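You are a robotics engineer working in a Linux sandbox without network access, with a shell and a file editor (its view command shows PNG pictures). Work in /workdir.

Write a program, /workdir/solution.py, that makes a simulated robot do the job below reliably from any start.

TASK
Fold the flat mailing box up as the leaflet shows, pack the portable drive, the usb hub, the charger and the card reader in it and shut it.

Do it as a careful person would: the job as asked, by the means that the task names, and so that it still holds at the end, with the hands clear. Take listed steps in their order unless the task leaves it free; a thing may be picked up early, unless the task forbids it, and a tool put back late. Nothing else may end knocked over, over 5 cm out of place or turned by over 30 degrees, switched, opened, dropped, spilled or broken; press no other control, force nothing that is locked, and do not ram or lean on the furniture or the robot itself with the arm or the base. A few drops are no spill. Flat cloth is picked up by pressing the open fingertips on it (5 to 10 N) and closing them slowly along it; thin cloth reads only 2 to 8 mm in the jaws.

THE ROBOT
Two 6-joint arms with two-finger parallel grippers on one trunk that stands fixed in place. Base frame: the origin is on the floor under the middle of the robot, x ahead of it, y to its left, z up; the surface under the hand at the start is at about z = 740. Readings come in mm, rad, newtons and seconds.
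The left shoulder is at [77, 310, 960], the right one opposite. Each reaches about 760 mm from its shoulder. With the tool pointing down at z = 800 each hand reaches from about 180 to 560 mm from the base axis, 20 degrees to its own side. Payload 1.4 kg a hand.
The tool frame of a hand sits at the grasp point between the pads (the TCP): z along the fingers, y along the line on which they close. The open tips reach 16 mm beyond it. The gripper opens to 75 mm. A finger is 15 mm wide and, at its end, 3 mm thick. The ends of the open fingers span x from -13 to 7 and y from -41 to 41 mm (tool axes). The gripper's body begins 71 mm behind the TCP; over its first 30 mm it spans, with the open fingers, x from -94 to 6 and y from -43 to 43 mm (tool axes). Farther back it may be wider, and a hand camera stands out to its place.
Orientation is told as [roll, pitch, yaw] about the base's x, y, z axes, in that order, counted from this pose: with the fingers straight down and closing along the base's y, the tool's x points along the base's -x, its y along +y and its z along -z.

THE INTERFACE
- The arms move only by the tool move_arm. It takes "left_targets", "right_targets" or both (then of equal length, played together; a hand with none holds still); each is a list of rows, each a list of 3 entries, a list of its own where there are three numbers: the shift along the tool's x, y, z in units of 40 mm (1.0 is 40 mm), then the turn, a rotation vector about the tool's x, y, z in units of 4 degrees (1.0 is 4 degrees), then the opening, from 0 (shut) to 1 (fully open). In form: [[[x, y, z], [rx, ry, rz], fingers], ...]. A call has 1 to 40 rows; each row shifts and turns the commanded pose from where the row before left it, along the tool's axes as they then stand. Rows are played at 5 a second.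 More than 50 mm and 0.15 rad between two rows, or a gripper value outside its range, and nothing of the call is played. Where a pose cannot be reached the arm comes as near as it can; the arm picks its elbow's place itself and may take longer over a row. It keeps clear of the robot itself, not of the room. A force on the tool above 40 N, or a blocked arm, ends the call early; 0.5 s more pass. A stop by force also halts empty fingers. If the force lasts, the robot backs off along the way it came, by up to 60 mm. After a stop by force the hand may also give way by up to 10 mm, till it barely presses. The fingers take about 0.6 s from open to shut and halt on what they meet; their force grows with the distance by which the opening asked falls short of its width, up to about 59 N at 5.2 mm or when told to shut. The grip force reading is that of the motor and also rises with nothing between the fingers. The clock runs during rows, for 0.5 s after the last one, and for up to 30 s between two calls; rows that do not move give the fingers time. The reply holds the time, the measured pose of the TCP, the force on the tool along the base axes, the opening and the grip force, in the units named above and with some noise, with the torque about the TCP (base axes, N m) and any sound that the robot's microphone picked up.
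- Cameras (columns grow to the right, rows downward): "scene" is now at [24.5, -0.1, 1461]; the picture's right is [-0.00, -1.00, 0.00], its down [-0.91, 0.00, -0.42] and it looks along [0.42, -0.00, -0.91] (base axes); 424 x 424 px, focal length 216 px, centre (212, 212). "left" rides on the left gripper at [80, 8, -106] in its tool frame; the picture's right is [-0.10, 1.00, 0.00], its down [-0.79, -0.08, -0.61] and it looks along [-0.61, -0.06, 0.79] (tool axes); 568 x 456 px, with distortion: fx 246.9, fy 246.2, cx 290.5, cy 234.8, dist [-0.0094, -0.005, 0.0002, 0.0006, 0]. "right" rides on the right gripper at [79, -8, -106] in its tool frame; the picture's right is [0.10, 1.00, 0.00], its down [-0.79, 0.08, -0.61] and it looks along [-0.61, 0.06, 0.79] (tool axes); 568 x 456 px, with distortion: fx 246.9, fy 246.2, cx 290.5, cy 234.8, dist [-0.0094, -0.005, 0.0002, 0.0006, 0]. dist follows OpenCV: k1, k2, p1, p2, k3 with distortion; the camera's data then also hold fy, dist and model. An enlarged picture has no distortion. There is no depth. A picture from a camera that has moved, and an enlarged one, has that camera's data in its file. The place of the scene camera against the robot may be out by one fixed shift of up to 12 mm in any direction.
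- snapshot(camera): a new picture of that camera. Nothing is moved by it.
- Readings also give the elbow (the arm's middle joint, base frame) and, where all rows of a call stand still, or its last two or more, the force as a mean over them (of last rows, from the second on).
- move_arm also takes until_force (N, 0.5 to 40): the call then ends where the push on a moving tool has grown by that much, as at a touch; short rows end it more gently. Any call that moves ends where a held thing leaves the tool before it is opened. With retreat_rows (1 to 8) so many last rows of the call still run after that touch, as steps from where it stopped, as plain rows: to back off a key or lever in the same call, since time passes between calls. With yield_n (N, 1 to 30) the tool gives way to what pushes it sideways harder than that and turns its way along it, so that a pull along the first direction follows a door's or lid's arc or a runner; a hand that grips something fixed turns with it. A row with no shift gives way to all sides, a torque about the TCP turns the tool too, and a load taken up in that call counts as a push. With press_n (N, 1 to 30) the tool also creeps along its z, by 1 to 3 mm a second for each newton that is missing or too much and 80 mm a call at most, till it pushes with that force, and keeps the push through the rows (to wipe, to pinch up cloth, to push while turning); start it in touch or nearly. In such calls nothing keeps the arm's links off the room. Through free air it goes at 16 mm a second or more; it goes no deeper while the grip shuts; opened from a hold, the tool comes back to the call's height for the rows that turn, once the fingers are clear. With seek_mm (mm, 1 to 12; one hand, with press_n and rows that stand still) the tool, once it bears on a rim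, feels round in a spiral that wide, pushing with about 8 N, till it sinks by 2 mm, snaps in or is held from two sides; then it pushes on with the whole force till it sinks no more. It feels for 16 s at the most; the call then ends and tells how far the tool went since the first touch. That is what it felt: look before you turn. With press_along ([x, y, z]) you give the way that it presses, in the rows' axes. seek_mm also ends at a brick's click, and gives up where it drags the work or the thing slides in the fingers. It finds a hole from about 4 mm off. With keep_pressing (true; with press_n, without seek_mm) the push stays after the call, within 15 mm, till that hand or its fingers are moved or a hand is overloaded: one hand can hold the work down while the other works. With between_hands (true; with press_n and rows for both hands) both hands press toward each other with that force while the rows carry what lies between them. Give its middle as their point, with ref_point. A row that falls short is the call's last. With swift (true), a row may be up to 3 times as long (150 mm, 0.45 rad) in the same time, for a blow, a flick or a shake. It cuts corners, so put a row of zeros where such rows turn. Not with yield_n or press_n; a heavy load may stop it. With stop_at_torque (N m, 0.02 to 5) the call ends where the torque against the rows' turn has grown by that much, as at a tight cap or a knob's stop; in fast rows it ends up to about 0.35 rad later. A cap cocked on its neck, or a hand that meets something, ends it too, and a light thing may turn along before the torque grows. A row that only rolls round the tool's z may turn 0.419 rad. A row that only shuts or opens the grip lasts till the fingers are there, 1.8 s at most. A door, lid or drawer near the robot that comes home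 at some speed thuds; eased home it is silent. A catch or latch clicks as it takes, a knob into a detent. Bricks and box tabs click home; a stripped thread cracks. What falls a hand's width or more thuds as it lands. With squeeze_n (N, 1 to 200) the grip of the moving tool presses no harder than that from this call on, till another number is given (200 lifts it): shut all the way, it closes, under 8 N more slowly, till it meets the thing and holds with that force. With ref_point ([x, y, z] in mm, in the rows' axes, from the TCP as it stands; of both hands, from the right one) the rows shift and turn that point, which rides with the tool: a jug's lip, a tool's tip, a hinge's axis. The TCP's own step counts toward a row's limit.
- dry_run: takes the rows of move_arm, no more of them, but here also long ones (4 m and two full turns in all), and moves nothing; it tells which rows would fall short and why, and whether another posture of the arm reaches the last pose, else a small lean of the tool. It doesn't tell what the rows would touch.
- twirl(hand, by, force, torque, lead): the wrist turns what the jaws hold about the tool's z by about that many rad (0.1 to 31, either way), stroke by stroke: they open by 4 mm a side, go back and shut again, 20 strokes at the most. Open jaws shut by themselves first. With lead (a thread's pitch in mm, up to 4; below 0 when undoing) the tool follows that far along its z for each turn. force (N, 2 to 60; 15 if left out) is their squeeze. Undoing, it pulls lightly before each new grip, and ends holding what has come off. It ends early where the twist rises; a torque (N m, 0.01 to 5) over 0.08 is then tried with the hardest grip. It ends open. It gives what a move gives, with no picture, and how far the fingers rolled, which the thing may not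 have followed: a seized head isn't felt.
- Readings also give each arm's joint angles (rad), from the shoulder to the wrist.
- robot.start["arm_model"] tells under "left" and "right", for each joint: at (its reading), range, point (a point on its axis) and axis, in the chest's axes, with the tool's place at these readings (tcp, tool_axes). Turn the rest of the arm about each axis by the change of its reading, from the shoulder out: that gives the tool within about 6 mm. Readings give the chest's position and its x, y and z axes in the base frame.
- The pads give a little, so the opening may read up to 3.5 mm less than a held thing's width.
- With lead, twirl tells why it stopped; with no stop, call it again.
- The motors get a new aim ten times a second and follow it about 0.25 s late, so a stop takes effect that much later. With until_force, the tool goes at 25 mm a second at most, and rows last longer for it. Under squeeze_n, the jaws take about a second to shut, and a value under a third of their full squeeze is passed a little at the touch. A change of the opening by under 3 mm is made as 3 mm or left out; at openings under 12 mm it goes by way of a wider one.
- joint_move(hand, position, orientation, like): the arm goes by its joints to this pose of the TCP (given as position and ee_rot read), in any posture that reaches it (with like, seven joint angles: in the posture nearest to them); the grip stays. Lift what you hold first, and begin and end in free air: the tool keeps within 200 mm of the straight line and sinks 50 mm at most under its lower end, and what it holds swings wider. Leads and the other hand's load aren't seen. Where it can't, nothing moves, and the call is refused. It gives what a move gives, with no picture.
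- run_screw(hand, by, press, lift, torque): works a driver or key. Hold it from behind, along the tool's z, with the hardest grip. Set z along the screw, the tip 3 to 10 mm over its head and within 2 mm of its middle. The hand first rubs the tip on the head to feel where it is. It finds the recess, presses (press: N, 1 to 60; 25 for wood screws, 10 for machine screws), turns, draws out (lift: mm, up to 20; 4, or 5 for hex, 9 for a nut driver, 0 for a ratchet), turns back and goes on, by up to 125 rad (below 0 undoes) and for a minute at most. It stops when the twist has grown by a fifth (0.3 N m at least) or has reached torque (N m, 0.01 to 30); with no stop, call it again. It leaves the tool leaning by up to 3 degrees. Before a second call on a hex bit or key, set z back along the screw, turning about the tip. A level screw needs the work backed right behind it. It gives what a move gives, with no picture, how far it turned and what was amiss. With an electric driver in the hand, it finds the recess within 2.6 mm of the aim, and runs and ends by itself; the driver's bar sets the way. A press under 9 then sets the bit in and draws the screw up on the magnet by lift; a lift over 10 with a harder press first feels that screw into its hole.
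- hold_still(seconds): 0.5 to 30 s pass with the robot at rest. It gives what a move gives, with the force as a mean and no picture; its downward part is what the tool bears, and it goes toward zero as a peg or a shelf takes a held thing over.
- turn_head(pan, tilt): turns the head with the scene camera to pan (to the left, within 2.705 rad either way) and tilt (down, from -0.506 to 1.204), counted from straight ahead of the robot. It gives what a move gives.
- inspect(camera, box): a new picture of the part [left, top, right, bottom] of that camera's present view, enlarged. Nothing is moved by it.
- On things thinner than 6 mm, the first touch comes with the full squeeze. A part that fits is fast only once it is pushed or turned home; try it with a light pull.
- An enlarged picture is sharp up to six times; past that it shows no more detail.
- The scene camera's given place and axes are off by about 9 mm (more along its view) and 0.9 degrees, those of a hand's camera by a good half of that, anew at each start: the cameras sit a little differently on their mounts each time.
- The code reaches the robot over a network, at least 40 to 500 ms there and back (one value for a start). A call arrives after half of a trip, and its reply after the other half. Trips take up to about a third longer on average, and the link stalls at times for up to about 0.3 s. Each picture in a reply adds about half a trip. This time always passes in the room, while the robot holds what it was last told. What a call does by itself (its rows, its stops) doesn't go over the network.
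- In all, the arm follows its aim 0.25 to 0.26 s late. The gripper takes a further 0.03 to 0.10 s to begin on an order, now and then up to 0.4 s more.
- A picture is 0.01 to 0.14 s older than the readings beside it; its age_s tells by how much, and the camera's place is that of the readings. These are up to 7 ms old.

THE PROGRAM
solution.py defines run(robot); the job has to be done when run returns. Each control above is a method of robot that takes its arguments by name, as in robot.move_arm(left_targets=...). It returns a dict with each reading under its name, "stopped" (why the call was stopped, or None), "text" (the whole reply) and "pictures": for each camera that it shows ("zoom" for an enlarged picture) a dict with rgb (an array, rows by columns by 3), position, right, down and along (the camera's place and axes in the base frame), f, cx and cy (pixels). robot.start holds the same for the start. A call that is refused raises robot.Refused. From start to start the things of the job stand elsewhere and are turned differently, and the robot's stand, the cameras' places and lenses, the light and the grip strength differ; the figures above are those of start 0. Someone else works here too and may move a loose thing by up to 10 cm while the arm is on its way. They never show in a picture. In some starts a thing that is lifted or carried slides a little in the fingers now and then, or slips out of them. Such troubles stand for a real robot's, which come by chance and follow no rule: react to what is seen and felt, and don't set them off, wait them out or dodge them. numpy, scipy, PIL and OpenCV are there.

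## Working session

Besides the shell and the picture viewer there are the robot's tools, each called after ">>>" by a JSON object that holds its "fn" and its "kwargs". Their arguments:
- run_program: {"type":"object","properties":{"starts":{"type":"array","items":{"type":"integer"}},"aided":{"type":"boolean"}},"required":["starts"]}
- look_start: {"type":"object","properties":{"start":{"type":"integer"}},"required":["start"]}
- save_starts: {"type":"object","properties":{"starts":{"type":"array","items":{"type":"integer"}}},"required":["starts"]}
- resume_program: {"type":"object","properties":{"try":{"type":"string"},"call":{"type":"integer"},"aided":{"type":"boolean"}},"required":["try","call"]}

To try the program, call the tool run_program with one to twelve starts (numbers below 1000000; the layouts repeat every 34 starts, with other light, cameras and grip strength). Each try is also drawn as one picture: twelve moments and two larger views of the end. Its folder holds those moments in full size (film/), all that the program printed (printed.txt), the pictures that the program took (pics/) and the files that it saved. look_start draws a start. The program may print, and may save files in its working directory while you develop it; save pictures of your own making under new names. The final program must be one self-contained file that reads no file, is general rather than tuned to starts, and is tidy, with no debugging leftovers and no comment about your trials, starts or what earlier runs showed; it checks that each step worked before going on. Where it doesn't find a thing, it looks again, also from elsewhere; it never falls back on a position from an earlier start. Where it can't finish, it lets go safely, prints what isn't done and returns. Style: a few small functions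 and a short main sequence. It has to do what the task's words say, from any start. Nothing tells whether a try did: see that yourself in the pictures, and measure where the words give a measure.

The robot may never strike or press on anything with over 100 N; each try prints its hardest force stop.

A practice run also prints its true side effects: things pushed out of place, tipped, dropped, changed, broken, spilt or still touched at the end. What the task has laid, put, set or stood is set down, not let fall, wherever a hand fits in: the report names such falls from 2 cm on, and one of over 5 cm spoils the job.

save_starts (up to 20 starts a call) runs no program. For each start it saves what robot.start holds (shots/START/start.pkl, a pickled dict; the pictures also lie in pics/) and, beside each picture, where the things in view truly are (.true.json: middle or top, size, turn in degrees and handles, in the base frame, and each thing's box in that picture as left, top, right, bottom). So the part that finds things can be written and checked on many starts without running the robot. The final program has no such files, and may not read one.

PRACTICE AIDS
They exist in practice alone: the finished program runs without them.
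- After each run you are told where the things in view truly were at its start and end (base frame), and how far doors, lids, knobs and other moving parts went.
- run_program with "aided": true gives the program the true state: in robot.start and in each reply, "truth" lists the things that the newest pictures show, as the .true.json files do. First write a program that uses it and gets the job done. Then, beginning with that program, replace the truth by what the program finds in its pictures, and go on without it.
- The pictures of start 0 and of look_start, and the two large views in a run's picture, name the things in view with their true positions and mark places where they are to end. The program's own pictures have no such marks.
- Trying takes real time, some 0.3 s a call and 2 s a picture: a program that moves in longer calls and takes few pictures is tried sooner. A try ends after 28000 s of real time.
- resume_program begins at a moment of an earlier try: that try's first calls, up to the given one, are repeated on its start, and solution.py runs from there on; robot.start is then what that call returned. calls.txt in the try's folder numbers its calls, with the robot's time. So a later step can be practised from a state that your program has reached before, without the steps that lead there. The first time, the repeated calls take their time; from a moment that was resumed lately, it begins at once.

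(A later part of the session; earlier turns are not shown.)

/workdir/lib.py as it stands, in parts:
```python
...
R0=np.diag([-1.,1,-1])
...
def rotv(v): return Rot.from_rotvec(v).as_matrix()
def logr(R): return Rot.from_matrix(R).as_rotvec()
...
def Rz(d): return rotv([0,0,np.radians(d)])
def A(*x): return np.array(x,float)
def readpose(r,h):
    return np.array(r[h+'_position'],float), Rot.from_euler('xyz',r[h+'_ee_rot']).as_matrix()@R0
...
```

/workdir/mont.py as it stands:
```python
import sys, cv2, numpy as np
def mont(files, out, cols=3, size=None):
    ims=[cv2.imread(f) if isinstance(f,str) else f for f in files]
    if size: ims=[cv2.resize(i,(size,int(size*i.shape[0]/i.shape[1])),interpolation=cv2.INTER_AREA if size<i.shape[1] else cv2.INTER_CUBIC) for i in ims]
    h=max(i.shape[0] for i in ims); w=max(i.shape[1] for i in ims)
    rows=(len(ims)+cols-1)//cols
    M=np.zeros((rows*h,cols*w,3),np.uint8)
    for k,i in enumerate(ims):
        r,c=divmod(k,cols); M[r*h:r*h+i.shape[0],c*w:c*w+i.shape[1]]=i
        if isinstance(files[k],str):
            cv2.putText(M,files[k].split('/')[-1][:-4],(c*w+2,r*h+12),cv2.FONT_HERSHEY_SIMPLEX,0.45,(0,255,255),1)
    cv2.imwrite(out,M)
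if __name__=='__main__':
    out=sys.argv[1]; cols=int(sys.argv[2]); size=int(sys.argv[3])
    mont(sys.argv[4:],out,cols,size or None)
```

>>> {"fn": "run_program", "kwargs": {"starts": [0,8], "aided": true}}

```text
start 0: the program ran to its end; ended at 99 s after 88 calls; force stops 0; side effects: none; picture: runs/005_start0/film.png
truly, at the start (base frame, mm): flat mailing box middle [350.0, -32.0, 741.0], turned -90.0 degrees; portable drive middle [295.0, 263.0, 748.0], turned -107.0 degrees; flat mailing box inside top [352.0, -32.0, 743.0], turned -90.0 degrees; usb hub middle [529.0, 177.0, 749.0], turned -27.0 degrees; charger middle [278.0, -281.0, 750.0], turned 28.0 degrees; card reader middle [498.0, -258.0, 748.0], turned -143.0 degrees; key brush middle [245.0, 445.0, 781.0], turned -90.0 degrees; lens pen middle [245.0, 505.0, 773.0], turned -90.0 degrees; flat mailing box right side middle [350.0, -156.0, 741.0], turned to 0.0 degrees (shut 90.0, open 0.0); flat mailing box right front ear middle [253.0, -156.0, 741.0], turned to -0.0 degrees (shut 90.0, open 0.0); air bulb middle [245.0, 385.0, 784.0], turned -90.0 degrees; flat mailing box front wall middle [256.0, -32.0, 741.0], turned to -0.0 degrees (shut 90.0, open 0.0); flat mailing box wall top middle [230.0, -32.0, 741.0], turned to -0.0 degrees (shut 90.0, open 0.0); flat mailing box inner wall middle [205.0, -32.0, 741.0], turned to 0.0 degrees (shut 90.0, open 0.0); flat mailing box right back ear middle [444.0, -156.0, 741.0], turned to 0.0 degrees (shut 90.0, open 0.0); flat mailing box back wall middle [445.0, -32.0, 741.0], turned to -0.0 degrees (shut 90.0, open 0.0)
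truly, at the end (base frame, mm): flat mailing box middle [350.0, -32.0, 741.0], turned -90.0 degrees; portable drive middle [295.0, 263.0, 748.0], turned -107.0 degrees; flat mailing box inside top [352.0, -32.0, 743.0], turned -90.0 degrees; usb hub middle [529.0, 177.0, 749.0], turned -27.0 degrees; charger middle [278.0, -281.0, 750.0], turned 28.0 degrees; card reader middle [498.0, -258.0, 748.0], turned -143.0 degrees; flat mailing box left front ear middle [254.0, 92.0, 741.0], turned to -0.0 degrees (shut 90.0, open 0.0); flat mailing box front wall middle [256.0, -32.0, 741.0], turned to -0.0 degrees (shut 90.0, open 0.0); flat mailing box wall top middle [230.0, -32.0, 741.0], turned to -0.0 degrees (shut 90.0, open 0.0); flat mailing box inner wall middle [205.0, -32.0, 741.0], turned to 0.0 degrees (shut 90.0, open 0.0); flat mailing box left side middle [351.0, 92.0, 741.0], turned to 0.0 degrees (shut 90.0, open 0.0); flat mailing box right lid wing middle [536.0, -146.0, 741.0], turned to 0.0 degrees (shut 90.0, open 0.0); flat mailing box left back ear middle [444.0, 92.0, 741.0], turned to 0.0 degrees (shut 90.0, open 0.0); box leaflet middle [795.0, -83.0, 873.0], turned -88.0 degrees; flat mailing box back wall middle [445.0, -32.0, 741.0], turned to -0.0 degrees (shut 90.0, open 0.0); flat mailing box right front ear middle [253.0, -156.0, 741.0], turned to -0.0 degrees (shut 90.0, open 0.0)
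truly, parts that move: flat mailing box right side turns from 90 (shut) to 0 (open) degrees: 0 at the start, 0 to 0 on the way, 0 at the end; flat mailing box right front ear turns from 90 (shut) to 0 (open) degrees: -0 at the start, -0 to -0 on the way, -0 at the end; flat mailing box front wall turns from 90 (shut) to 0 (open) degrees: -0 at the start, -0 to -0 on the way, -0 at the end; flat mailing box wall top turns from 90 (shut) to 0 (open) degrees: -0 at the start, -0 to -0 on the way, -0 at the end; flat mailing box inner wall turns from 90 (shut) to 0 (open) degrees: 0 at the start, 0 to 0 on the way, 0 at the end; flat mailing box right back ear turns from 90 (shut) to 0 (open) degrees: 0 at the start, 0 to 0 on the way, 0 at the end; flat mailing box back wall turns from 90 (shut) to 0 (open) degrees: -0 at the start, -0 to -0 on the way, -0 at the end; flat mailing box left side turns from 90 (shut) to 0 (open) degrees: 0 at the start, 0 to 0 on the way, 0 at the end
 797.6] cmd-p [28.6 63.8 62.7] dR [ -2.8  16.1 -84.4] F [0.7 0.5 0.1] o 75.0
 r [424.  -85.6 855.5] cmd-p [-79.4  10.8  49.5] dR [ -2.6  17.5 -84.8] F [-1.4 -1.3 -1. ] o 75.0
 r [353.1  50.6 845.4] cmd-p [120.4 -42.1  38.7] dR [ -2.6  15.9 -84.8] F [ 0.6  1.2 -0.4] o 75.0
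 r [452.4 -32.4 850.5] cmd-p [-54.7 -68.7  41.8] dR [ -3.6  15.9 -84.4] F [0.5 1.7 1. ] o 75.0
 r [ 376.6 -101.8  806.6] cmd-p [-59.9  74.9  69.3] dR [ -2.9  15.8 -85.1] F [ 0.1  1.1 -0.1] o 75.0
 r [426.6 -22.6 880.3] cmd-p [-15.8 -52.6  33.7] dR [ -3.3  17.3 -84. ] F [-1.2 -0.4 -0.7] o 75.0
 r [325.1 -85.1 826.2] cmd-p [ 10.  110.6  72.1] dR [ -2.7  16.1 -84.1] F [ 0.5 -0.3  0. ] o 75.0
 r [428.4 -88.  855.8] cmd-p [-85.9 -19.3  59.7] dR [ -7.7  11.4 -82.6] F [0.3 0.6 0.8] o 75.0
 r [444.  -75.9 844.1] cmd-p [-87.4 -44.8  50.5] dR [ -6.9  11.1 -83.1] F [-0.3 -0.9 -1. ] o 75.0
 r [376.4 -71.2 845. ] cmd-p [-29.8  64.3  65.5] dR [  1.3  18.6 -69.8] F [0.1 0.6 0.8] o 75.0
 r [439.1  12.1 862.9] cmd-p [ 23.  -58.   26.1] dR [  2.6  24.6 -84. ] F [-0.2  0.   0.9] o 75.0
 r [356.7   9.1 834.5] cmd-p [93.9 28.3 61.5] dR [  1.7  23.3 -83.5] F [ 1.5  2.  -0.4] o 75.0
 l [351.6 -26.  951.2] cmd-p [ 99.7 -84.7 -38.7] dR [ -6.    5.5 -67.1] F [ 0.5 -0.3  0.1] o 75.0
 l [320.7 -32.4 905.3] cmd-p [106.8 -57.5 -35.7] dR [ -6.6   5.  -67.1] F [-2.6  2.2 -1. ] o 75.0
 l [219.1 -84.6 888. ] cmd-p [108.9  76.6 -20. ] dR [ -6.7   6.7 -53.8] F [1.6 0.  0.7] o 75.0
 l [283.8  14.9 945.8] cmd-p [173.6 -23.1 -34.8] dR [ -7.6   6.1 -59.1] F [ 0.1 -1.1 -1. ] o 75.0
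 l [359.5   5.2 903.7] cmd-p [119.8 -83.4 -48. ] dR [ -5.6   5.9 -59.3] F [0.  0.2 0.8] o 75.0
 l [356.8   2.9 899. ] cmd-p [  71.8 -101.7  -31.4] dR [-12.2  24.1 -17.4] F [-0.3 -0.9  0.4] o 75.0
 l [282.4 110.5 933.2] cmd-p [127.3 -81.4 -30.6] dR [-12.9  23.1 -17.9] F [ 0.  -0.2  0. ] o 75.0
 l [270.1  -4.8 851.6] cmd-p [ 58.6 -80.6   6.8] dR [-12.   23.6 -17.7] F [0.  1.9 0.4] o 75.0
 l [321.2  80.5 928. ] cmd-p [154.  -63.1 -18.9] dR [-10.2  23.2  -1.6] F [-0.6 -1.  -0.3] o 75.0
 l [309.   42.1 842. ] cmd-p [118.2 -74.   -4.3] dR [-10.   23.6  -2.3] F [ 0.  -1.2  0.2] o 75.0
 l [272.8  86.2 858.7] cmd-p [123.2 -66.9   0.8] dR [-9.2 24.7 -1.7] F [ 0.5 -0.7  0.2] o 75.0
 l [344.4  24.1 881.7] cmd-p [129.6 -73.8 -22.2] dR [-9.  23.9 -2.2] F [-0.6  1.5 -0.4] o 75.0
 l [228.4  18.8 824.2] cmd-p [113.5 -70.2  29. ] dR [-8.8 24.7 -1.9] F [ 0.5 -0.1 -0.4] o 75.0
 l [279.   69.9 882. ] cmd-p [137.3 -67.    0.2] dR [-9.7 23.1 -2.3] F [ 0.5 -0.3  0.2] o 75.0

start 8: the program ran to its end; ended at 91 s after 88 calls; force stops 0; side effects: none; picture: runs/005_start8/film.png
truly, at the start (base frame, mm): flat mailing box middle [381.0, -24.0, 741.0], turned -83.0 degrees; portable drive middle [389.0, 167.0, 748.0], turned 90.0 degrees; flat mailing box inside top [383.0, -24.0, 743.0], turned -83.0 degrees; usb hub middle [576.0, 190.0, 749.0], turned 101.0 degrees; charger middle [422.0, -274.0, 750.0], turned 136.0 degrees; card reader middle [549.0, -229.0, 748.0], turned -3.0 degrees; flat mailing box left side middle [366.0, 99.0, 741.0], turned to 0.0 degrees (shut 90.0, open 0.0); flat mailing box left front ear middle [270.0, 87.0, 741.0], turned to -0.0 degrees (shut 90.0, open 0.0); flat mailing box front wall middle [287.0, -36.0, 741.0], turned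 to -0.0 degrees (shut 90.0, open 0.0); flat mailing box wall top middle [262.0, -39.0, 741.0], turned to -0.0 degrees (shut 90.0, open 0.0); flat mailing box left back ear middle [459.0, 110.0, 741.0], turned to 0.0 degrees (shut 90.0, open 0.0); flat mailing box inner wall middle [236.0, -42.0, 741.0], turned to -0.0 degrees (shut 90.0, open 0.0); flat mailing box back wall middle [474.0, -13.0, 741.0], turned to -0.0 degrees (shut 90.0, open 0.0); flat mailing box left lid wing middle [552.0, 111.0, 741.0], turned to 0.0 degrees (shut 90.0, open 0.0); flat mailing box right side middle [396.0, -148.0, 741.0], turned to 0.0 degrees (shut 90.0, open 0.0); flat mailing box right front ear middle [300.0, -159.0, 741.0], turned to -0.0 degrees (shut 90.0, open 0.0)
truly, at the end (base frame, mm): flat mailing box middle [381.0, -24.0, 741.0], turned -83.0 degrees; portable drive middle [389.0, 167.0, 748.0], turned 90.0 degrees; flat mailing box inside top [383.0, -24.0, 743.0], turned -83.0 degrees; usb hub middle [576.0, 190.0, 749.0], turned 101.0 degrees; charger middle [422.0, -274.0, 750.0], turned 136.0 degrees; card reader middle [549.0, -229.0, 748.0], turned -3.0 degrees; flat mailing box front wall middle [287.0, -36.0, 741.0], turned to -0.0 degrees (shut 90.0, open 0.0); flat mailing box wall top middle [262.0, -39.0, 741.0], turned to -0.0 degrees (shut 90.0, open 0.0); flat mailing box inner wall middle [236.0, -42.0, 741.0], turned to -0.0 degrees (shut 90.0, open 0.0); flat mailing box right front ear middle [300.0, -159.0, 741.0], turned to -0.0 degrees (shut 90.0, open 0.0); flat mailing box left front ear middle [270.0, 87.0, 741.0], turned to -0.0 degrees (shut 90.0, open 0.0); flat mailing box right side middle [396.0, -148.0, 741.0], turned to 0.0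 degrees (shut 90.0, open 0.0); flat mailing box left side middle [366.0, 99.0, 741.0], turned to 0.0 degrees (shut 90.0, open 0.0); flat mailing box back wall middle [474.0, -13.0, 741.0], turned to -0.0 degrees (shut 90.0, open 0.0); flat mailing box right back ear middle [489.0, -136.0, 741.0], turned to 0.0 degrees (shut 90.0, open 0.0); flat mailing box left back ear middle [459.0, 110.0, 741.0], turned to 0.0 degrees (shut 90.0, open 0.0)
truly, parts that move: flat mailing box left side turns from 90 (shut) to 0 (open) degrees: 0 at the start, 0 to 0 on the way, 0 at the end; flat mailing box left front ear turns from 90 (shut) to 0 (open) degrees: -0 at the start, -0 to -0 on the way, -0 at the end; flat mailing box front wall turns from 90 (shut) to 0 (open) degrees: -0 at the start, -0 to -0 on the way, -0 at the end; flat mailing box wall top turns from 90 (shut) to 0 (open) degrees: -0 at the start, -0 to -0 on the way, -0 at the end; flat mailing box left back ear turns from 90 (shut) to 0 (open) degrees: 0 at the start, 0 to 0 on the way, 0 at the end; flat mailing box inner wall turns from 90 (shut) to 0 (open) degrees: -0 at the start, -0 to -0 on the way, -0 at the end; flat mailing box back wall turns from 90 (shut) to 0 (open) degrees: -0 at the start, -0 to -0 on the way, -0 at the end; flat mailing box left lid wing turns from 90 (shut) to 0 (open) degrees: 0 at the start, 0 to 0 on the way, 0 at the end
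 33.   11.  -47.3] dR [-2.  -1.8 35.2] F [-1.2 -1.6  0.5] o 75.0
 r [293.  -49.6 947.9] cmd-p [ 82.6 -17.2 -42.9] dR [-0.5 -1.7 34.5] F [1.  0.7 0.4] o 75.0
 r [443.7 -56.2 927.8] cmd-p [ 60.8  72.7 -43.7] dR [-1.6 -1.7 34.6] F [-1.5 -0.6 -0.3] o 75.0
 r [ 323.2 -103.8  935.9] cmd-p [105.5  10.7 -43.6] dR [-0.7 -1.5 35.2] F [-1.3 -0.4  0.3] o 75.0
 r [298.1   5.9 919.2] cmd-p [ 49.6 -24.8 -43.3] dR [-0.7 -2.4 34.7] F [1.3 0.3 0.3] o 75.0
 r [346.2 -88.5 957.5] cmd-p [ 95.6  21.3 -43.5] dR [-1.3 -1.9 34.9] F [-1.8 -1.3 -1.2] o 75.0
 r [342.7  37.1 946.6] cmd-p [ 23.4  -3.6 -48.3] dR [-1.1 -2.  35.2] F [-1.7 -1.3 -0.5] o 75.0
 r [301.5 -31.  951.1] cmd-p [ 72.  -68.3 -35.6] dR [-13.9  -0.3  39.2] F [ 0.7 -0.8 -0.5] o 75.0
 r [304.5 -44.9 924.8] cmd-p [ 83.1 -67.8 -30.2] dR [-13.5  -0.5  38.8] F [ 0.5  0.8 -0.4] o 75.0
 r [367.6  40.2 960.7] cmd-p [ 10.  -39.1 -50.2] dR [-12.4  -0.5  39.8] F [ 0.7 -0.8  0.1] o 75.0
 r [434.9 -52.1 926.3] cmd-p [ 58.2  14.2 -37.3] dR [-13.4  -0.6  38.9] F [0.3 0.2 1.1] o 75.0
 r [469.4  -6.3 949.6] cmd-p [ 12.2  51.7 -53.6] dR [-25.3   7.4  51.3] F [-2.2 -1.8  0. ] o 75.0
 l [373.4   6.9 953.1] cmd-p [ 108.9 -109.6  -40.6] dR [ -6.6   5.7 -67.2] F [-0.9  1.3 -0.7] o 75.0
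 l [345.8  -2.  900.3] cmd-p [112.7 -79.9 -30.7] dR [ -7.4   4.9 -67.2] F [ 0.3 -0.5  0.5] o 75.0
 l [238.2 -55.6 887.4] cmd-p [120.8  55.6 -19.4] dR [ -7.4   6.2 -63.1] F [ 0.3  0.  -0.6] o 75.0
 l [294.2  49.7 947.7] cmd-p [194.2 -49.9 -36.7] dR [ -7.7   5.8 -63.3] F [-0.2 -1.3 -0.6] o 75.0
 l [367.9  46.7 900.5] cmd-p [ 142.4 -116.9  -44.8] dR [ -6.    5.6 -63.6] F [-0.2  1.  -0.4] o 75.0
 l [364.2 -10.5 904.3] cmd-p [ 95.4 -80.3 -36.7] dR [ -6.3   6.2 -62.9] F [ 0.5  0.4 -0.4] o 75.0
 l [240.6  25.2 936.1] cmd-p [200.1  11.9 -33.5] dR [ -7.1   5.3 -63. ] F [ 1.4 -0.9 -0.1] o 75.0
 l [299.4 -74.1 890.3] cmd-p [ 60.3  -3.3 -31.9] dR [ -4.5   4.4 -64.2] F [-0.9  1.  -0.4] o 75.0
 l [276.3  54.1 932. ] cmd-p [229.9 -28.7 -22.9] dR [ -1.3   7.9 -50.1] F [ 1.7 -1.6 -0.9] o 75.0
 l [291.2  -9.8 859. ] cmd-p [167.  -14.1 -21.3] dR [ -1.3   7.3 -51.3] F [ 1.6 -1.4  0.1] o 75.0
 l [230.6  -5.  876.2] cmd-p [196.4  32.3 -16.7] dR [ -0.9   7.6 -50.8] F [ 1.3 -1.7  0.1] o 75.0
 l [328.1  13.5 892.3] cmd-p [176.9 -55.2 -32.8] dR [ -0.3   7.4 -50.8] F [-0.5  1.1 -0.8] o 75.0
 l [283.9 -45.2 878.6] cmd-p [ 89.    1.8 -25.4] dR [  1.3  14.7 -50.3] F [-1.   1.9 -0.5] o 75.0
 l [283.3 -40.5 878.2] cmd-p [164.   51.4   4. ] dR [   7.9   13.5 -111.2] F [ 0.9 -0.4  0.1] o 75.0
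```

```bash
cd /workdir; head -4 runs/005_start0/printed.txt; head -4 runs/005_start8/printed.txt; python3 - <<'EOF'
import pickle,numpy as np
for s in (0,8):
    L=pickle.load(open(f'runs/005_start{s}/log.pkl','rb'))
    for e in L[:3]+L[14:16]:
        h=e['cam']; print(s,h,e['read'][h+'_joint angles'],e['read'][h+'_ee_rot'],e['cmd'][h][0].round(),[k for k in e['read'] if 'left_' not in k and 'right_' not in k and 'chest' not in k])
EOF
```

```text
 r [397.2  49.1 849.1] cmd-p [-0.2 -0.  -4.7] dR [-0.4  0.2  0.4] F [0.3 0.6 0.8] o 75.0
 r [408.2  25.9 858.1] cmd-p [ 42.5 -74.2  26.9] dR [ -2.9  17.3 -84.8] F [-0.8 -1.2  0.2] o 75.0
 r [337.5 -43.9 797.6] cmd-p [28.6 63.8 62.7] dR [ -2.8  16.1 -84.4] F [0.7 0.5 0.1] o 75.0
 r [424.  -85.6 855.5] cmd-p [-79.4  10.8  49.5] dR [ -2.6  17.5 -84.8] F [-1.4 -1.3 -1. ] o 75.0
 r [418.1  31.2 888.6] cmd-p [  9.9  25.9 -44.2] dR [-4.1 -0.4 35. ] F [-2.  -2.  -0.8] o 75.0
 r [395.2 -88.5 921.6] cmd-p [ 86.5  48.2 -36.6] dR [-0.2 -2.3 34.5] F [ 0.5  0.8 -0.1] o 75.0
 r [364.1  16.9 907.6] cmd-p [ 33.   11.  -47.3] dR [-2.  -1.8 35.2] F [-1.2 -1.6  0.5] o 75.0
 r [293.  -49.6 947.9] cmd-p [ 82.6 -17.2 -42.9] dR [-0.5 -1.7 34.5] F [1.  0.7 0.4] o 75.0
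0 right [0.864, 1.051, 0.0, 0.763, 1.246, 1.6, -0.593] [-0.07, -0.051, 1.457] [397.  49. 844.] ['stopped', 't', "right joints allow a turn about the tool's z of", 'head pan, tilt']
0 right [0.773, 1.257, 0.0, 0.325, 1.548, 1.566, -0.248] [0.002, -0.012, 1.021] [451. -48. 885.] ['stopped', 't', "right joints allow a turn about the tool's z of", 'head pan, tilt']
0 right [0.784, 0.379, 0.0, 2.203, 0.152, 1.422, -1.1] [-0.312, -0.305, 1.962] [366.  20. 860.] ['stopped', 't', "right joints allow a turn about the tool's z of", 'head pan, tilt']
0 left [0.771, 0.841, 0.0, 0.747, 1.527, 1.56, 0.717] [-0.026, -0.014, -0.054] [ 451. -111.  913.] ['stopped', 't', "left joints allow a turn about the tool's z of", 'head pan, tilt']
0 left [0.885, 0.794, 0.0, 1.007, 1.337, 1.642, 0.494] [0.061, -0.035, -0.393] [428. -90. 870.] ['stopped', 't', "left joints allow a turn about the tool's z of", 'head pan, tilt']
8 right [0.763, 1.152, 0.0, 0.398, 1.482, 1.593, -0.087] [-0.033, -0.106, 0.85] [428.  57. 844.] ['stopped', 't', "right joints allow a turn about the tool's z of", 'head pan, tilt']
8 right [0.335, 0.532, 0.0, 1.461, 1.189, 1.279, 1.407] [0.008, 0.295, -1.075] [482. -40. 885.] ['stopped', 't', "right joints allow a turn about the tool's z of", 'head pan, tilt']
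8 right [0.778, 0.759, 0.0, 1.047, 1.293, 1.714, 0.974] [-0.047, -0.141, -0.194] [397.  28. 860.] ['stopped', 't', "right joints allow a turn about the tool's z of", 'head pan, tilt']
8 left [0.688, 0.819, 0.0, 0.778, 1.527, 1.564, 0.637] [-0.017, -0.01, -0.052] [ 482. -103.  913.] ['stopped', 't', "left joints allow a turn about the tool's z of", 'head pan, tilt']
8 left [0.799, 0.778, 0.0, 1.059, 1.309, 1.641, 0.408] [0.066, -0.023, -0.391] [459. -82. 870.] ['stopped', 't', "left joints allow a turn about the tool's z of", 'head pan, tilt']
```

```bash
cd /workdir; python3 - <<'EOF'
import pickle,numpy as np
from lib import *
np.set_printoptions(precision=2,suppress=True)
for s in (0,3,8):
  st=pickle.load(open(f'shots/{s}/start.pkl','rb'))
  for h in ('left','right'):
    m=st['arm_model'][h]
    P=np.array(m['point']);Ax=np.array(m['axis']);at=np.array(m['at']);tcp=np.array(m['tcp']);TA=np.array(m['tool_axes']).T
    # move to zero config
    q=np.array([0,0,0,np.pi/2,np.pi/2,np.pi/2,0])
    R=np.eye(3);t=np.zeros(3);out=[]
    for i in range(7):
        if i==2: continue
        out.append((R@P[i]+t,R@Ax[i]))
        Ri=rotv(Ax[i]/np.linalg.norm(Ax[i])*(q[i]-at[i])); t=t+R@(P[i]-Ri@P[i]); R=R@Ri
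    print(s,h,st['chest position'],st['chest axes'],st['head pan, tilt'])
    if s!=3:
        print(np.array([np.r_[a,b] for a,b in out])); 
    print(R@tcp+t,(R@TA).ravel())
EOF
```

```text
0 left [-0.0, 0.1, 960.1] [[1.0, -0.0004, 0.0], [0.0004, 1.0, 0.0], [0.0, 0.0, 1.0]] [0.0, 1.141]
[[ 60.   300.   -40.9    0.     0.    -1.  ]
 [ 79.97 299.97   0.     0.     1.     0.  ]
 [ 79.98 300.   264.03   0.     1.    -0.  ]
 [324.92 299.97 324.05   0.     1.     0.  ]
 [364.48 299.99 250.05   1.    -0.    -0.  ]
 [325.   300.   214.75   0.     0.     1.  ]]
[281.01 299.95  83.74] [-1.  0. -0.  0.  1. -0.  0. -0. -1.]
0 right [-0.0, 0.1, 960.1] [[1.0, -0.0004, 0.0], [0.0004, 1.0, 0.0], [0.0, 0.0, 1.0]] [0.0, 1.141]
[[  60.   -300.    -40.9     0.      0.      1.  ]
 [  80.03 -300.      0.      0.      1.      0.  ]
 [  79.96 -299.99  263.93    0.      1.      0.  ]
 [ 325.   -299.95  323.97    0.      1.      0.  ]
 [ 364.5  -300.06  249.98   -1.      0.      0.  ]
 [ 324.96 -300.    214.66   -0.      0.     -1.  ]]
[ 280.96 -300.01   83.73] [-1.  0. -0.  0.  1.  0. -0.  0. -1.]
3 left [0.1, 0.0, 960.0] [[1.0, -0.0004, 0.0], [0.0004, 1.0, 0.0], [0.0, 0.0, 1.0]] [0.058, 1.187]
[280.99 299.94  83.63] [-1.  0. -0.  0.  1.  0.  0.  0. -1.]
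3 right [0.1, 0.0, 960.0] [[1.0, -0.0004, 0.0], [0.0004, 1.0, 0.0], [0.0, 0.0, 1.0]] [0.058, 1.187]
[ 281.04 -300.03   83.77] [-1. -0. -0. -0.  1. -0.  0. -0. -1.]
8 left [0.1, 0.0, 960.0] [[1.0, -0.0004, 0.0], [0.0004, 1.0, 0.0], [0.0, 0.0, 1.0]] [-0.082, 1.194]
[[ 60.   300.   -40.9    0.     0.    -1.  ]
 [ 79.95 299.98   0.    -0.     1.     0.  ]
 [ 79.99 299.99 264.03  -0.     1.     0.  ]
 [325.03 299.96 323.99  -0.     1.    -0.  ]
 [364.56 300.   250.03   1.     0.     0.  ]
 [325.04 300.01 214.69  -0.    -0.     1.  ]]
[281.02 300.05  83.7 ] [-1. -0.  0. -0.  1.  0. -0.  0. -1.]
8 right [0.1, 0.0, 960.0] [[1.0, -0.0004, 0.0], [0.0004, 1.0, 0.0], [0.0, 0.0, 1.0]] [-0.082, 1.194]
[[  60.   -300.    -40.9     0.      0.      1.  ]
 [  80.02 -300.      0.      0.      1.      0.  ]
 [  80.04 -300.    263.96    0.      1.      0.  ]
 [ 325.   -299.99  323.94    0.      1.      0.  ]
 [ 364.5  -299.98  249.94   -1.      0.      0.  ]
 [ 324.99 -300.06  214.63   -0.     -0.     -1.  ]]
[ 281.06 -299.99   83.64] [-1.  0. -0.  0.  1. -0.  0. -0. -1.]
```

```bash
cd /workdir; cat >> lib.py <<'EOF'

# ---------------- kinematics
BASE={'left':A(60,300,960),'right':A(60,-300,960)}
LO=A(-2.5,-1.536,0.035,-1.536,-1.536,-2.059); HI=A(2.5,2.059,3.054,1.536,1.536,2.059)
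def joints(r,h):
    q=r[h+'_joint angles']; s=1 if h=='left' else -1
    return A(-s*q[0],q[1],q[3],q[4],s*(q[5]-np.pi/2),s*q[6])
def fk(h,a,full=False):
    ex,ey,ez=np.eye(3); p=BASE[h].copy(); pts=[p]; axes=[ez]
    R=rotv(ez*a[0])
    for off,ax,ang in (((20,0,0),ey,a[1]),((0,0,264),ey,a[2]-np.pi/2),((245,0,60),ey,a[3]-np.pi/2),((0,0,-74),ex,a[4]),((0,0,0),ez,a[5])):
        p=p+R@off; pts.append(p); axes.append(R@ax); R=R@rotv(ax*ang)
    p=p+R@A(-44,0,-166.3)
    return (p,R@R0,np.array(pts),np.array(axes)) if full else (p,R@R0)
def ik(h,p,R):
    W=p-R@A(44,0,166.3)-BASE[h]
    a1=np.arctan2(W[1],W[0]); M=rotv([0,0,-a1])@R@R0
    a5=np.arcsin(np.clip(-M[1,2],-1,1)); th=np.arctan2(M[0,2],M[2,2]); a6=np.arctan2(M[1,0],M[1,1])
    x=np.hypot(W[0],W[1])-20+74*np.sin(th); z=W[2]+74*np.cos(th)
    d=np.hypot(x,z); L1,L2=264,np.hypot(245,60)
    c=(d*d-L1*L1-L2*L2)/(2*L1*L2); bend=np.arccos(np.clip(c,-1,1))
    a2=np.arctan2(x,z)-np.arctan2(L2*np.sin(bend),L1+L2*np.cos(bend))
    a3=bend+np.arctan2(60,245)
    a=A(a1,a2,a3,th-a2-a3+np.pi,a5,a6)
    return a,min((a-LO).min(),(HI-a).min(),bend-0.25 if c<1 else -0.25-(c-1))
EOF
cat > vis.py <<'EOF'
from lib import *
from scipy.optimize import least_squares
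from scipy.ndimage import map_coordinates
HALF=[(289,0),(289,82),(251,91.5),(251,98),(245,98),(231,134.5),(165,134.5),(152,127),(139,118),(129.5,109.5),(124,102),(123,98),(122,105),(122,135),(104,145),(69,145),(69,146.7),(-69,146.7),(-69,145),(-108,145),(-127.5,134),(-127.5,103.5),(-118,102.5),(-118,98.5),(-165,96),(-165,0)]
def samples(poly,step=4,minlen=9,skip=()):
    P=[];N=[];I=[]
    for i,(a,b) in enumerate(zip(poly[:-1],poly[1:])):
        a=A(*a);b=A(*b);L=np.linalg.norm(b-a)
        if L<minlen or i in skip: continue
        t=(b-a)/L
        for s in np.linspace(2.5,L-2.5,max(2,int(L/step))):
            P.append(a+t*s);N.append([t[1],-t[0]]);I.append(i)
    return np.array(P),np.array(N),np.array(I)
def blank_edges():
    P,N,I=samples(HALF)
    m=A(1,-1)
    P=np.r_[P,P*m];N=np.r_[N,N*m];I=np.r_[I,I]
    for sg in (1,-1):
        pass
    return np.c_[P,np.zeros(len(P))],np.c_[N,np.zeros(len(P))],I
def campose(pic):
    R=np.array([pic['right'],pic['down'],pic['along']],float).T
    U,_,Vt=np.linalg.svd(R); return np.array(pic['position'],float),U@Vt
def proj(pic,c,R,X):
    d=(X-c)@R; z=np.maximum(d[...,2],1); x=d[...,0]/z; y=d[...,1]/z
    if 'dist' in pic:
        k1,k2,p1,p2,k3=pic['dist']; r2=np.minimum(x*x+y*y,4); s=1+k1*r2+k2*r2*r2+k3*r2**3
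        x,y=x*s+2*p1*x*y+p2*(r2+2*x*x), y*s+p1*(r2+2*y*y)+2*p2*x*y
    return np.stack([pic['cx']+pic['f']*x-0.5,pic['cy']+pic.get('fy',pic['f'])*y-0.5],-1)
def chroma(pic):
    if 'ch' not in pic:
        im=cv2.GaussianBlur(pic['rgb'].astype(np.float32),(0,0),0.8)+1
        pic['ch']=np.log(im[...,0]/im[...,1]); pic['lum']=im.mean(2)
    return pic['ch'],pic['lum']
def look(img,q): return map_coordinates(img,[q[...,1],q[...,0]],order=1,mode='constant',cval=np.nan)
def find_edges(pic,q,n,rng,w=3):
    ch,lum=chroma(pic)
    t=np.arange(-rng-w-1,rng+w+1.01,0.5)
    tang=n[:,::-1]*[1,-1]
    pts=q[:,None]+n[:,None]*t[:,None]
    C=np.mean([look(ch,pts+tang[:,None]*k) for k in(-1.5,0,1.5)],0); L=look(lum,pts)
    k=int(2*w); ker=np.r_[-np.ones(k),0,np.ones(k)]/k
    from scipy.ndimage import convolve1d,minimum_filter1d,maximum_filter1d
    G=convolve1d(np.nan_to_num(C),ker,axis=1)
    L=np.nan_to_num(L)
    ok=minimum_filter1d(L,2*k+3,axis=1)>0.6*maximum_filter1d(L,2*k+3,axis=1)
    ok&=minimum_filter1d(L,2*k+3,axis=1)>45
    G=np.where(ok&(np.abs(t)<=rng)&(G<0.2),G,0)
    j=np.argmax(G*(1-0.3*(t/rng)**2),1); r=np.arange(len(q)); g=G[r,j]
    j=np.clip(j,1,len(t)-2); a,b,c=G[r,j-1],G[r,j],G[r,j+1]
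    sub=np.clip(0.5*(a-c)/np.minimum(a-2*b+c,-1e-9),-1,1)*((a>0)&(c>0))
    return t[j]+sub*0.5,g
def pnp(pic,c,R,X,N,sched=(30,20,10,5,3)):
    c0,Ra=c.copy(),R.copy(); x=np.zeros(6)
    cam=lambda x:(c0+x[:3],rotv(x[3:]/200)@Ra)
    for rng in sched:
        q=proj(pic,*cam(x),X); t=proj(pic,*cam(x),X+np.cross([0,0,1],N))-q
        n=t[:,::-1]*[1,-1]; n/=np.linalg.norm(n,axis=1)[:,None]+1e-9
        n*=np.sign(((proj(pic,*cam(x),X+N)-q)*n).sum(1))[:,None]
        d,g=find_edges(pic,q,n,rng); ok=g>0.055
        tgt=q+n*d[:,None]
        f=lambda x:np.r_[((proj(pic,*cam(x),X[ok])-tgt[ok])*n[ok]).sum(1),x/30]
        s=least_squares(f,x,loss='cauchy',f_scale=max(0.7,rng/5)); x=s.x
    res=f(x)[:-6]
    return cam(x),ok,res,tgt,n
EOF
cat > t1.py <<'EOF'
from vis import *
from mont import mont
P,N,I=blank_edges()
out=[];ims=[]
for s in (0,8):
  L=pickle.load(open(f'runs/005_start{s}/log.pkl','rb'))
  st=pickle.load(open(f'shots/{s}/start.pkl','rb'))
  c,yaw={0:((350,-32),0),8:((381,-24),7)}[s]
  Rb=Rz(yaw); X=P@Rb.T+A(*c,742.5); Nn=N@Rb.T
  for e in L:
    h=e['cam'];pic=e['pic']; c0,Rc=campose(pic)
    (c1,R1),ok,res,tgt,n=pnp(pic,c0,Rc,X,Nn)
    p,R=readpose(e['read'],h)
    a=joints(e['read'],h); pf,Rf=fk(h,a)
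    dR=R1@Rc.T; pt=c1+dR@(p-c0)
    print(s,h[0],ok.sum(),'%.2f'%np.median(abs(res)),'dtcp',pt-p,'dR',np.degrees(logr(dR)),'dRtool',np.degrees(R.T@logr(dR)),'fk',pf-p,np.degrees(a))
    out.append((s,h,a,p,R,pt,dR@R,c0,Rc,c1,R1,ok,res,tgt,n))
    im=pic['rgb'][...,::-1].copy()
    for q in proj(pic,c1,R1,X): cv2.circle(im,tuple(int(round(v)) for v in q),1,(0,255,0),-1)
    ims.append(im)
mont(ims[::5],'tmp/a.png',4,420)
pickle.dump(out,open('tmp/pnp.pkl','wb'))
EOF
python3 t1.py
```

```text
0 r 139 0.16 dtcp [7.  3.4 2.2] dR [ 1.2 -0.1  0.4] dRtool [-0.  -1.2 -0.3] fk [-0.2  0.2 -0.4] [49.5 60.2 43.7 71.4 -1.7 34. ]
0 r 141 0.15 dtcp [7.9 2.3 2.1] dR [ 1.  -0.6  0.6] dRtool [-0.  -1.1 -0.6] fk [ 0.2 -0.  -0.2] [44.3 72.  18.6 88.7  0.3 14.2]
0 r 104 0.13 dtcp [0.7 3.4 4.3] dR [ 1.7 -0.5  0.7] dRtool [ 0.8 -1.6 -0.5] fk [-0.5  0.2 -0.3] [ 44.9  21.7 126.2   8.7   8.5  63. ]
0 r 148 0.19 dtcp [8.9 8.3 1.7] dR [ 0.9 -0.9  0.3] dRtool [ 0.8 -0.8 -0.6] fk [-0.4  0.1 -0.2] [30.1 51.9 58.3 78.1 14.2 61.4]
0 r 106 0.15 dtcp [2.1 1.4 2.6] dR [ 1.7 -1.6 -0.8] dRtool [ 1.8 -1.7 -0.2] fk [-0.  -0.2 -0.1] [45.2 49.7 64.4 62.2 24.3 47.4]
0 r 150 0.25 dtcp [-2.1 10.5 -1.6] dR [1.1 0.5 0.4] dRtool [ 0.7 -1.  -0.4] fk [-0.2  0.3 -0.6] [ 43.3  51.6  62.4  69.7 -11.  101.4]
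0 r 136 0.15 dtcp [ 8.9  4.1 -0.2] dR [ 1.  -1.3  0.2] dRtool [ 0.6 -1.4 -0.6] fk [ 0.3 -0.3 -0.2] [29.3 44.  84.8 56.6 14.6 34.8]
0 r 152 0.20 dtcp [2.4 7.8 2.3] dR [ 1.1 -0.3  0.1] dRtool [ 0.7 -0.9 -0.1] fk [ 0.1 -0.1  0.4] [41.8 46.2 62.2 69.5  1.5 73.4]
0 r 89 0.16 dtcp [-1.5  8.1  2.8] dR [1.  0.2 0.2] dRtool [ 0.7 -0.6 -0.3] fk [-0.3  0.1 -0.1] [ 43.7  22.5 113.4  45.9   4.9 107.1]
0 r 128 0.25 dtcp [-4.7  9.3  1.7] dR [0.8 0.2 0.9] dRtool [ 0.8 -0.7 -0.5] fk [-0.1 -0.1  0.2] [ 39.   20.3 117.8  21.4  -9.9 117.2]
0 r 174 0.19 dtcp [-1.2  8.2  3.4] dR [0.7 0.2 0.8] dRtool [ 0.5 -0.8 -0.4] fk [-0.   0.6  0.2] [ 39.3  25.1 114.5  16.3  -9.3 102. ]
0 r 125 0.19 dtcp [-3.   5.8  2.6] dR [1.4 0.3 0.8] dRtool [ 1.2 -1.  -0.5] fk [0.1 0.1 0.1] [ 39.   17.3 119.   29.6   6.  117.4]
0 r 143 0.16 dtcp [9.5 2.1 1.9] dR [ 0.9 -0.8  0.5] dRtool [ 0.1 -1.1 -0.8] fk [-0.2  0.6  0.1] [36.3 73.  15.4 87.9 15.2 22.2]
0 r 135 0.13 dtcp [3.3 3.7 3.2] dR [0.9 0.  0.9] dRtool [-0.1 -1.2 -0.3] fk [ 0.4 -0.   0.5] [ 58.7  39.2  91.2  37.5 -27.3  26.1]
0 l 223 0.15 dtcp [-13.7 -17.3   3. ] dR [-5.9 -5.5  3.9] dRtool [ 5.5 -5.9 -3.8] fk [-0.3  0.2 -0.2] [-44.2  48.2  42.8  87.5  -0.6  41.1]
0 l 234 0.14 dtcp [-17.8 -19.7   1.1] dR [-6.5 -5.1  3.8] dRtool [ 4.  -6.9 -4.4] fk [-0.  -0.4  0.8] [-50.7  45.5  57.7  76.6   4.1  28.3]
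0 l 201 0.15 dtcp [-15.8 -24.2  11.1] dR [-7.  -3.7  3.5] dRtool [ 7.4  3.2 -3.2] fk [-0.1 -0.1 -0.1] [-61.   29.1  89.5  60.3  -2.3 112.3]
0 l 186 0.17 dtcp [-13.  -18.5   4.5] dR [-5.7 -5.8  3.3] dRtool [ 6.9 -4.9 -2.4] fk [0.3 0.3 0.2] [-43.1  22.2  86.7  68.   -6.7  54.5]
0 l 193 0.11 dtcp [-17.2 -19.2  -4.6] dR [-7.  -5.9  3.9] dRtool [ 4.  -6.1 -6.8] fk [-0.2  0.2 -0. ] [-49.7  53.3  46.5  86.7  20.3  29.2]
0 l 189 0.12 dtcp [-17.8 -19.4  -5. ] dR [-6.9 -6.   3.7] dRtool [ 4.2 -6.2 -6.4] fk [-0.  -0.3 -0.4] [-49.6  54.6  45.2  87.6  19.3  31.4]
0 l 161 0.31 dtcp [-28.3 -45.9 -35. ] dR [  1.3 -12.8   2.3] dRtool [-7.6 -9.7 -4.4] fk [ 0.1 -0.1  0.5] [-48.3  12.8 101.7  64.4  19.1  20.3]
0 l 125 0.33 dtcp [-25.4   7.5 -50.9] dR [ -8.6 -10.3  -1.5] dRtool [  0.9 -12.4  -5.3] fk [-0.1  0.2 -0.3] [-65.3  39.3  84.9  61.3  30.3  32.4]
0 l 163 0.13 dtcp [-15.7 -23.6  -7.9] dR [-7.3 -7.2  3.3] dRtool [ 6.5 -3.4 -7.9] fk [-0.1 -0.2  0.1] [-48.3  36.3  72.8  87.5  29.4  58.9]
0 l 124 0.41 dtcp [-26.7 -14.  -28.7] dR [ -6.3 -11.6   1.3] dRtool [ -1.8 -13.1  -1.5] fk [ 0.2  0.2 -0.1] [-48.2  17.8 116.7  25.7   8.2  13. ]
0 l 92 0.47 dtcp [-88.6 -15.4 -77.1] dR [ -9.5 -18.9  10.2] dRtool [  6.6 -20.3  -9.8] fk [ 0.1  0.4 -0.5] [-43.1   2.1 131.8  26.    6.8  43.4]
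0 l 200 0.09 dtcp [-16.3 -23.4   1.8] dR [-8.4 -5.7  3.2] dRtool [ 5.9 -1.5 -8.8] fk [0.2 0.3 0.2] [-54.2  34.2  84.8  63.1  38.1  72.3]
0 l 11 0.22 dtcp [ -1.2   4.4 -17.7] dR [-2.1  3.7  1.7] dRtool [0.4 4.6 0. ] fk [ 0.1  0.  -0.1] [-65.9  42.9  86.7  75.3  27.9  90.5]
0 l 195 0.16 dtcp [-32.4 -19.8  -7.5] dR [-9.1 -4.7  3.3] dRtool [ 1.6 -4.4 -9.7] fk [0.  0.1 0.1] [-66.3  29.3 102.   58.4  45.8  21.3]
8 r 207 0.22 dtcp [  2.9 -12.8   0.7] dR [-1.4  0.2  1.1] dRtool [ 0.6  1.2 -1.2] fk [-0.5  0.3  0.3] [43.7 66.  22.8 84.9 -1.3  5. ]
8 r 221 0.22 dtcp [-3.9  0.1  2.9] dR [-1.1  0.2  1.3] dRtool [ 1.1 -0.8 -1. ] fk [-0.1 -0.2 -0.1] [ 19.2  30.5  83.7  68.1  16.7 -80.6]
8 r 207 0.19 dtcp [-4.5 -8.3  1.4] dR [-1.6  0.1  1.1] dRtool [ 1.4 -0.2 -1.3] fk [0.4 0.4 0.6] [ 44.6  43.5  60.   74.1  -8.2 -55.8]
8 r 259 0.19 dtcp [-6.7 -5.3 -2. ] dR [-1.8 -0.2  1. ] dRtool [ 1.6 -0.6 -1.2] fk [-0.1 -0.1  0. ] [ 32.9   1.6 115.9  42.9  15.5 -67.8]
8 r 193 0.16 dtcp [-6.9 -3.5 -1.9] dR [-1.6  0.4  1. ] dRtool [ 1.5  0.  -1.3] fk [ 0.  -0.2  0.3] [ 24.8  24.6  90.4  40.9   8.2 -56.8]
8 r 206 0.22 dtcp [ 2.7 -7.7  4.7] dR [-1.3 -0.1  0.9] dRtool [ 1.3  0.8 -0.4] fk [-0.2 -0.1  0.2] [26.  31.7 79.4 79.8 22.1  2.4]
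8 r 243 0.19 dtcp [-4.  -4.8 -2.2] dR [-2.1 -0.3  0.9] dRtool [ 1.1 -1.6 -1.2] fk [ 0.1 -0.1  0.2] [  41.7    8.8  114.9   37.5    9.5 -102.6]
8 r 263 0.19 dtcp [-2.5 -5.7  2.8] dR [-1.3  0.3  1.2] dRtool [ 1.4  0.4 -1. ] fk [-0.4  0.2 -0.2] [ 25.7  25.   81.8  72.2  15.8 -30.3]
8 r 183 0.18 dtcp [  0.1 -12.9  -0.6] dR [-1.8  0.   1.1] dRtool [ 1.4  1.2 -1. ] fk [ 0.3 -0.   0. ] [ 42.9  38.1  62.4  68.6  15.2 -14.5]
8 r 255 0.19 dtcp [ 3.  -8.5  2.5] dR [-1.6 -0.1  1. ] dRtool [ 1.5  0.9 -0.6] fk [-0.3 -0.1  0.1] [43.5 38.7 61.8 87.6  8.1 -7.4]
8 r 189 0.21 dtcp [ 0.6 -7.5  3.2] dR [-1.4  0.   1.3] dRtool [ 1.5  0.5 -1. ] fk [ 0.  -0.3  0.2] [ 41.7  37.7  69.6  82.5   4.  -21.2]
8 r 210 0.18 dtcp [  0.8 -13.   -2.5] dR [-2.3  0.1  1. ] dRtool [ 1.1  1.8 -1.4] fk [0.2 0.5 0.3] [46.2 33.8 65.  61.2  4.3 -1.8]
8 r 194 0.19 dtcp [-5.2 -0.6 -2. ] dR [-1.6  0.3  0.9] dRtool [ 1.3 -0.9 -1. ] fk [-0.4 -0.1 -0.3] [ 20.3  17.2 111.1  21.7  21.9 -95.5]
8 r 231 0.19 dtcp [-2.5 -1.4  1.4] dR [-1.7 -0.1  0.8] dRtool [ 1.3 -1.1 -0.6] fk [-0.2  0.4 -0.8] [ 24.3  58.3  30.7  85.9  21.4 -72. ]
8 l 210 0.25 dtcp [-2.3 -5.1  1.2] dR [ 0.6 -1.6  0.6] dRtool [-0.7 -1.6 -0.6] fk [0.  0.1 0.1] [-39.4  46.9  44.6  87.5  -0.4  36.5]
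8 l 232 0.24 dtcp [-1.1 -4.3  0.1] dR [ 0.4 -1.4  0.8] dRtool [-0.9 -1.1 -0.8] fk [ 0.2 -0.1  0.3] [-45.8  44.6  60.7  75.    4.   23.4]
8 l 180 0.24 dtcp [ 4.1 -4.2  0.3] dR [-0.3 -2.6  0.7] dRtool [ 2.5 -1.1 -0.6] fk [ 0.3 -0.2  0.1] [-56.8  24.3  96.8  57.6  -2.3 117.6]
8 l 260 0.21 dtcp [ 0.  -5.1  0.7] dR [ 0.5 -1.6  0.5] dRtool [ 0.  -1.7 -0.3] fk [0.  0.1 0.1] [-37.7  17.8  92.2  66.8  -6.8  53.3]
8 l 184 0.19 dtcp [-0.3 -6.6  0.2] dR [ 0.2 -1.8  0.8] dRtool [-0.8 -1.2 -1.3] fk [ 0.1 -0.3 -0.3] [-44.9  46.   60.4  80.   20.3  28.7]
8 l 213 0.24 dtcp [ 0.9 -7.4 -0.5] dR [ 0.5 -2.   0.4] dRtool [ 0.4 -2.  -0.5] fk [-0.1 -0.2  0. ] [-39.   52.3  47.8  86.9  -3.7  63.1]
8 l 233 0.30 dtcp [ 0.8 -6.2  0.5] dR [-0.1 -1.8  0.6] dRtool [ 0.6 -1.7 -0.6] fk [ 0.2 -0.3  0.3] [-50.   17.2  94.6  69.1   0.8  67.1]
8 l 201 0.27 dtcp [ 1.6 -7.3 -1.4] dR [-0.4 -2.   0.5] dRtool [ 0.7 -1.8 -0.8] fk [ 0.3 -0.  -0.2] [-55.2  55.5  43.4  87.8   8.1  67.7]
8 l 105 0.21 dtcp [ 5.3 -4.9 -4.4] dR [ 0.1 -2.8  0.3] dRtool [ 2.2 -1.7 -0.8] fk [0.  0.1 0.6] [-40.   29.3  81.6  87.7  -1.8  90.5]
8 l 218 0.22 dtcp [ 0.5 -5.   3. ] dR [-0.2 -1.5  1. ] dRtool [ 0.5 -1.6 -0.7] fk [-0.1 -0.1  0.2] [-50.1  16.7 115.2  27.9   6.4  66.6]
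8 l 243 0.26 dtcp [ 3.8 -4.4  4. ] dR [-0.6 -2.1  0.8] dRtool [ 2.  -1.  -0.5] fk [-0.3 -0.3  0.1] [-57.8   3.3 129.   29.    7.8 109.3]
8 l 152 0.21 dtcp [ 5.9 -8.8  2.9] dR [-0.6 -2.4  0.3] dRtool [ 2.3 -0.4 -1.1] fk [-0.1  0.7 -0. ] [-46.2  37.3  74.4  81.   12.3 112. ]
8 l 157 0.28 dtcp [ 6.8 -5.6 -2.2] dR [-0.5 -3.   0.2] dRtool [ 2.8 -0.7 -0.9] fk [-0.1  0.  -0.3] [-52.7  46.5  63.2  87.4   2.8 116.7]
8 l 161 0.23 dtcp [ 6.3 -6.9 -2.6] dR [-0.5 -2.9  0.1] dRtool [ 2.7 -0.9 -0.9] fk [ 0.  -0.1 -0.4] [-52.6  46.5  63.4  87.6   3.7 113.9]
```

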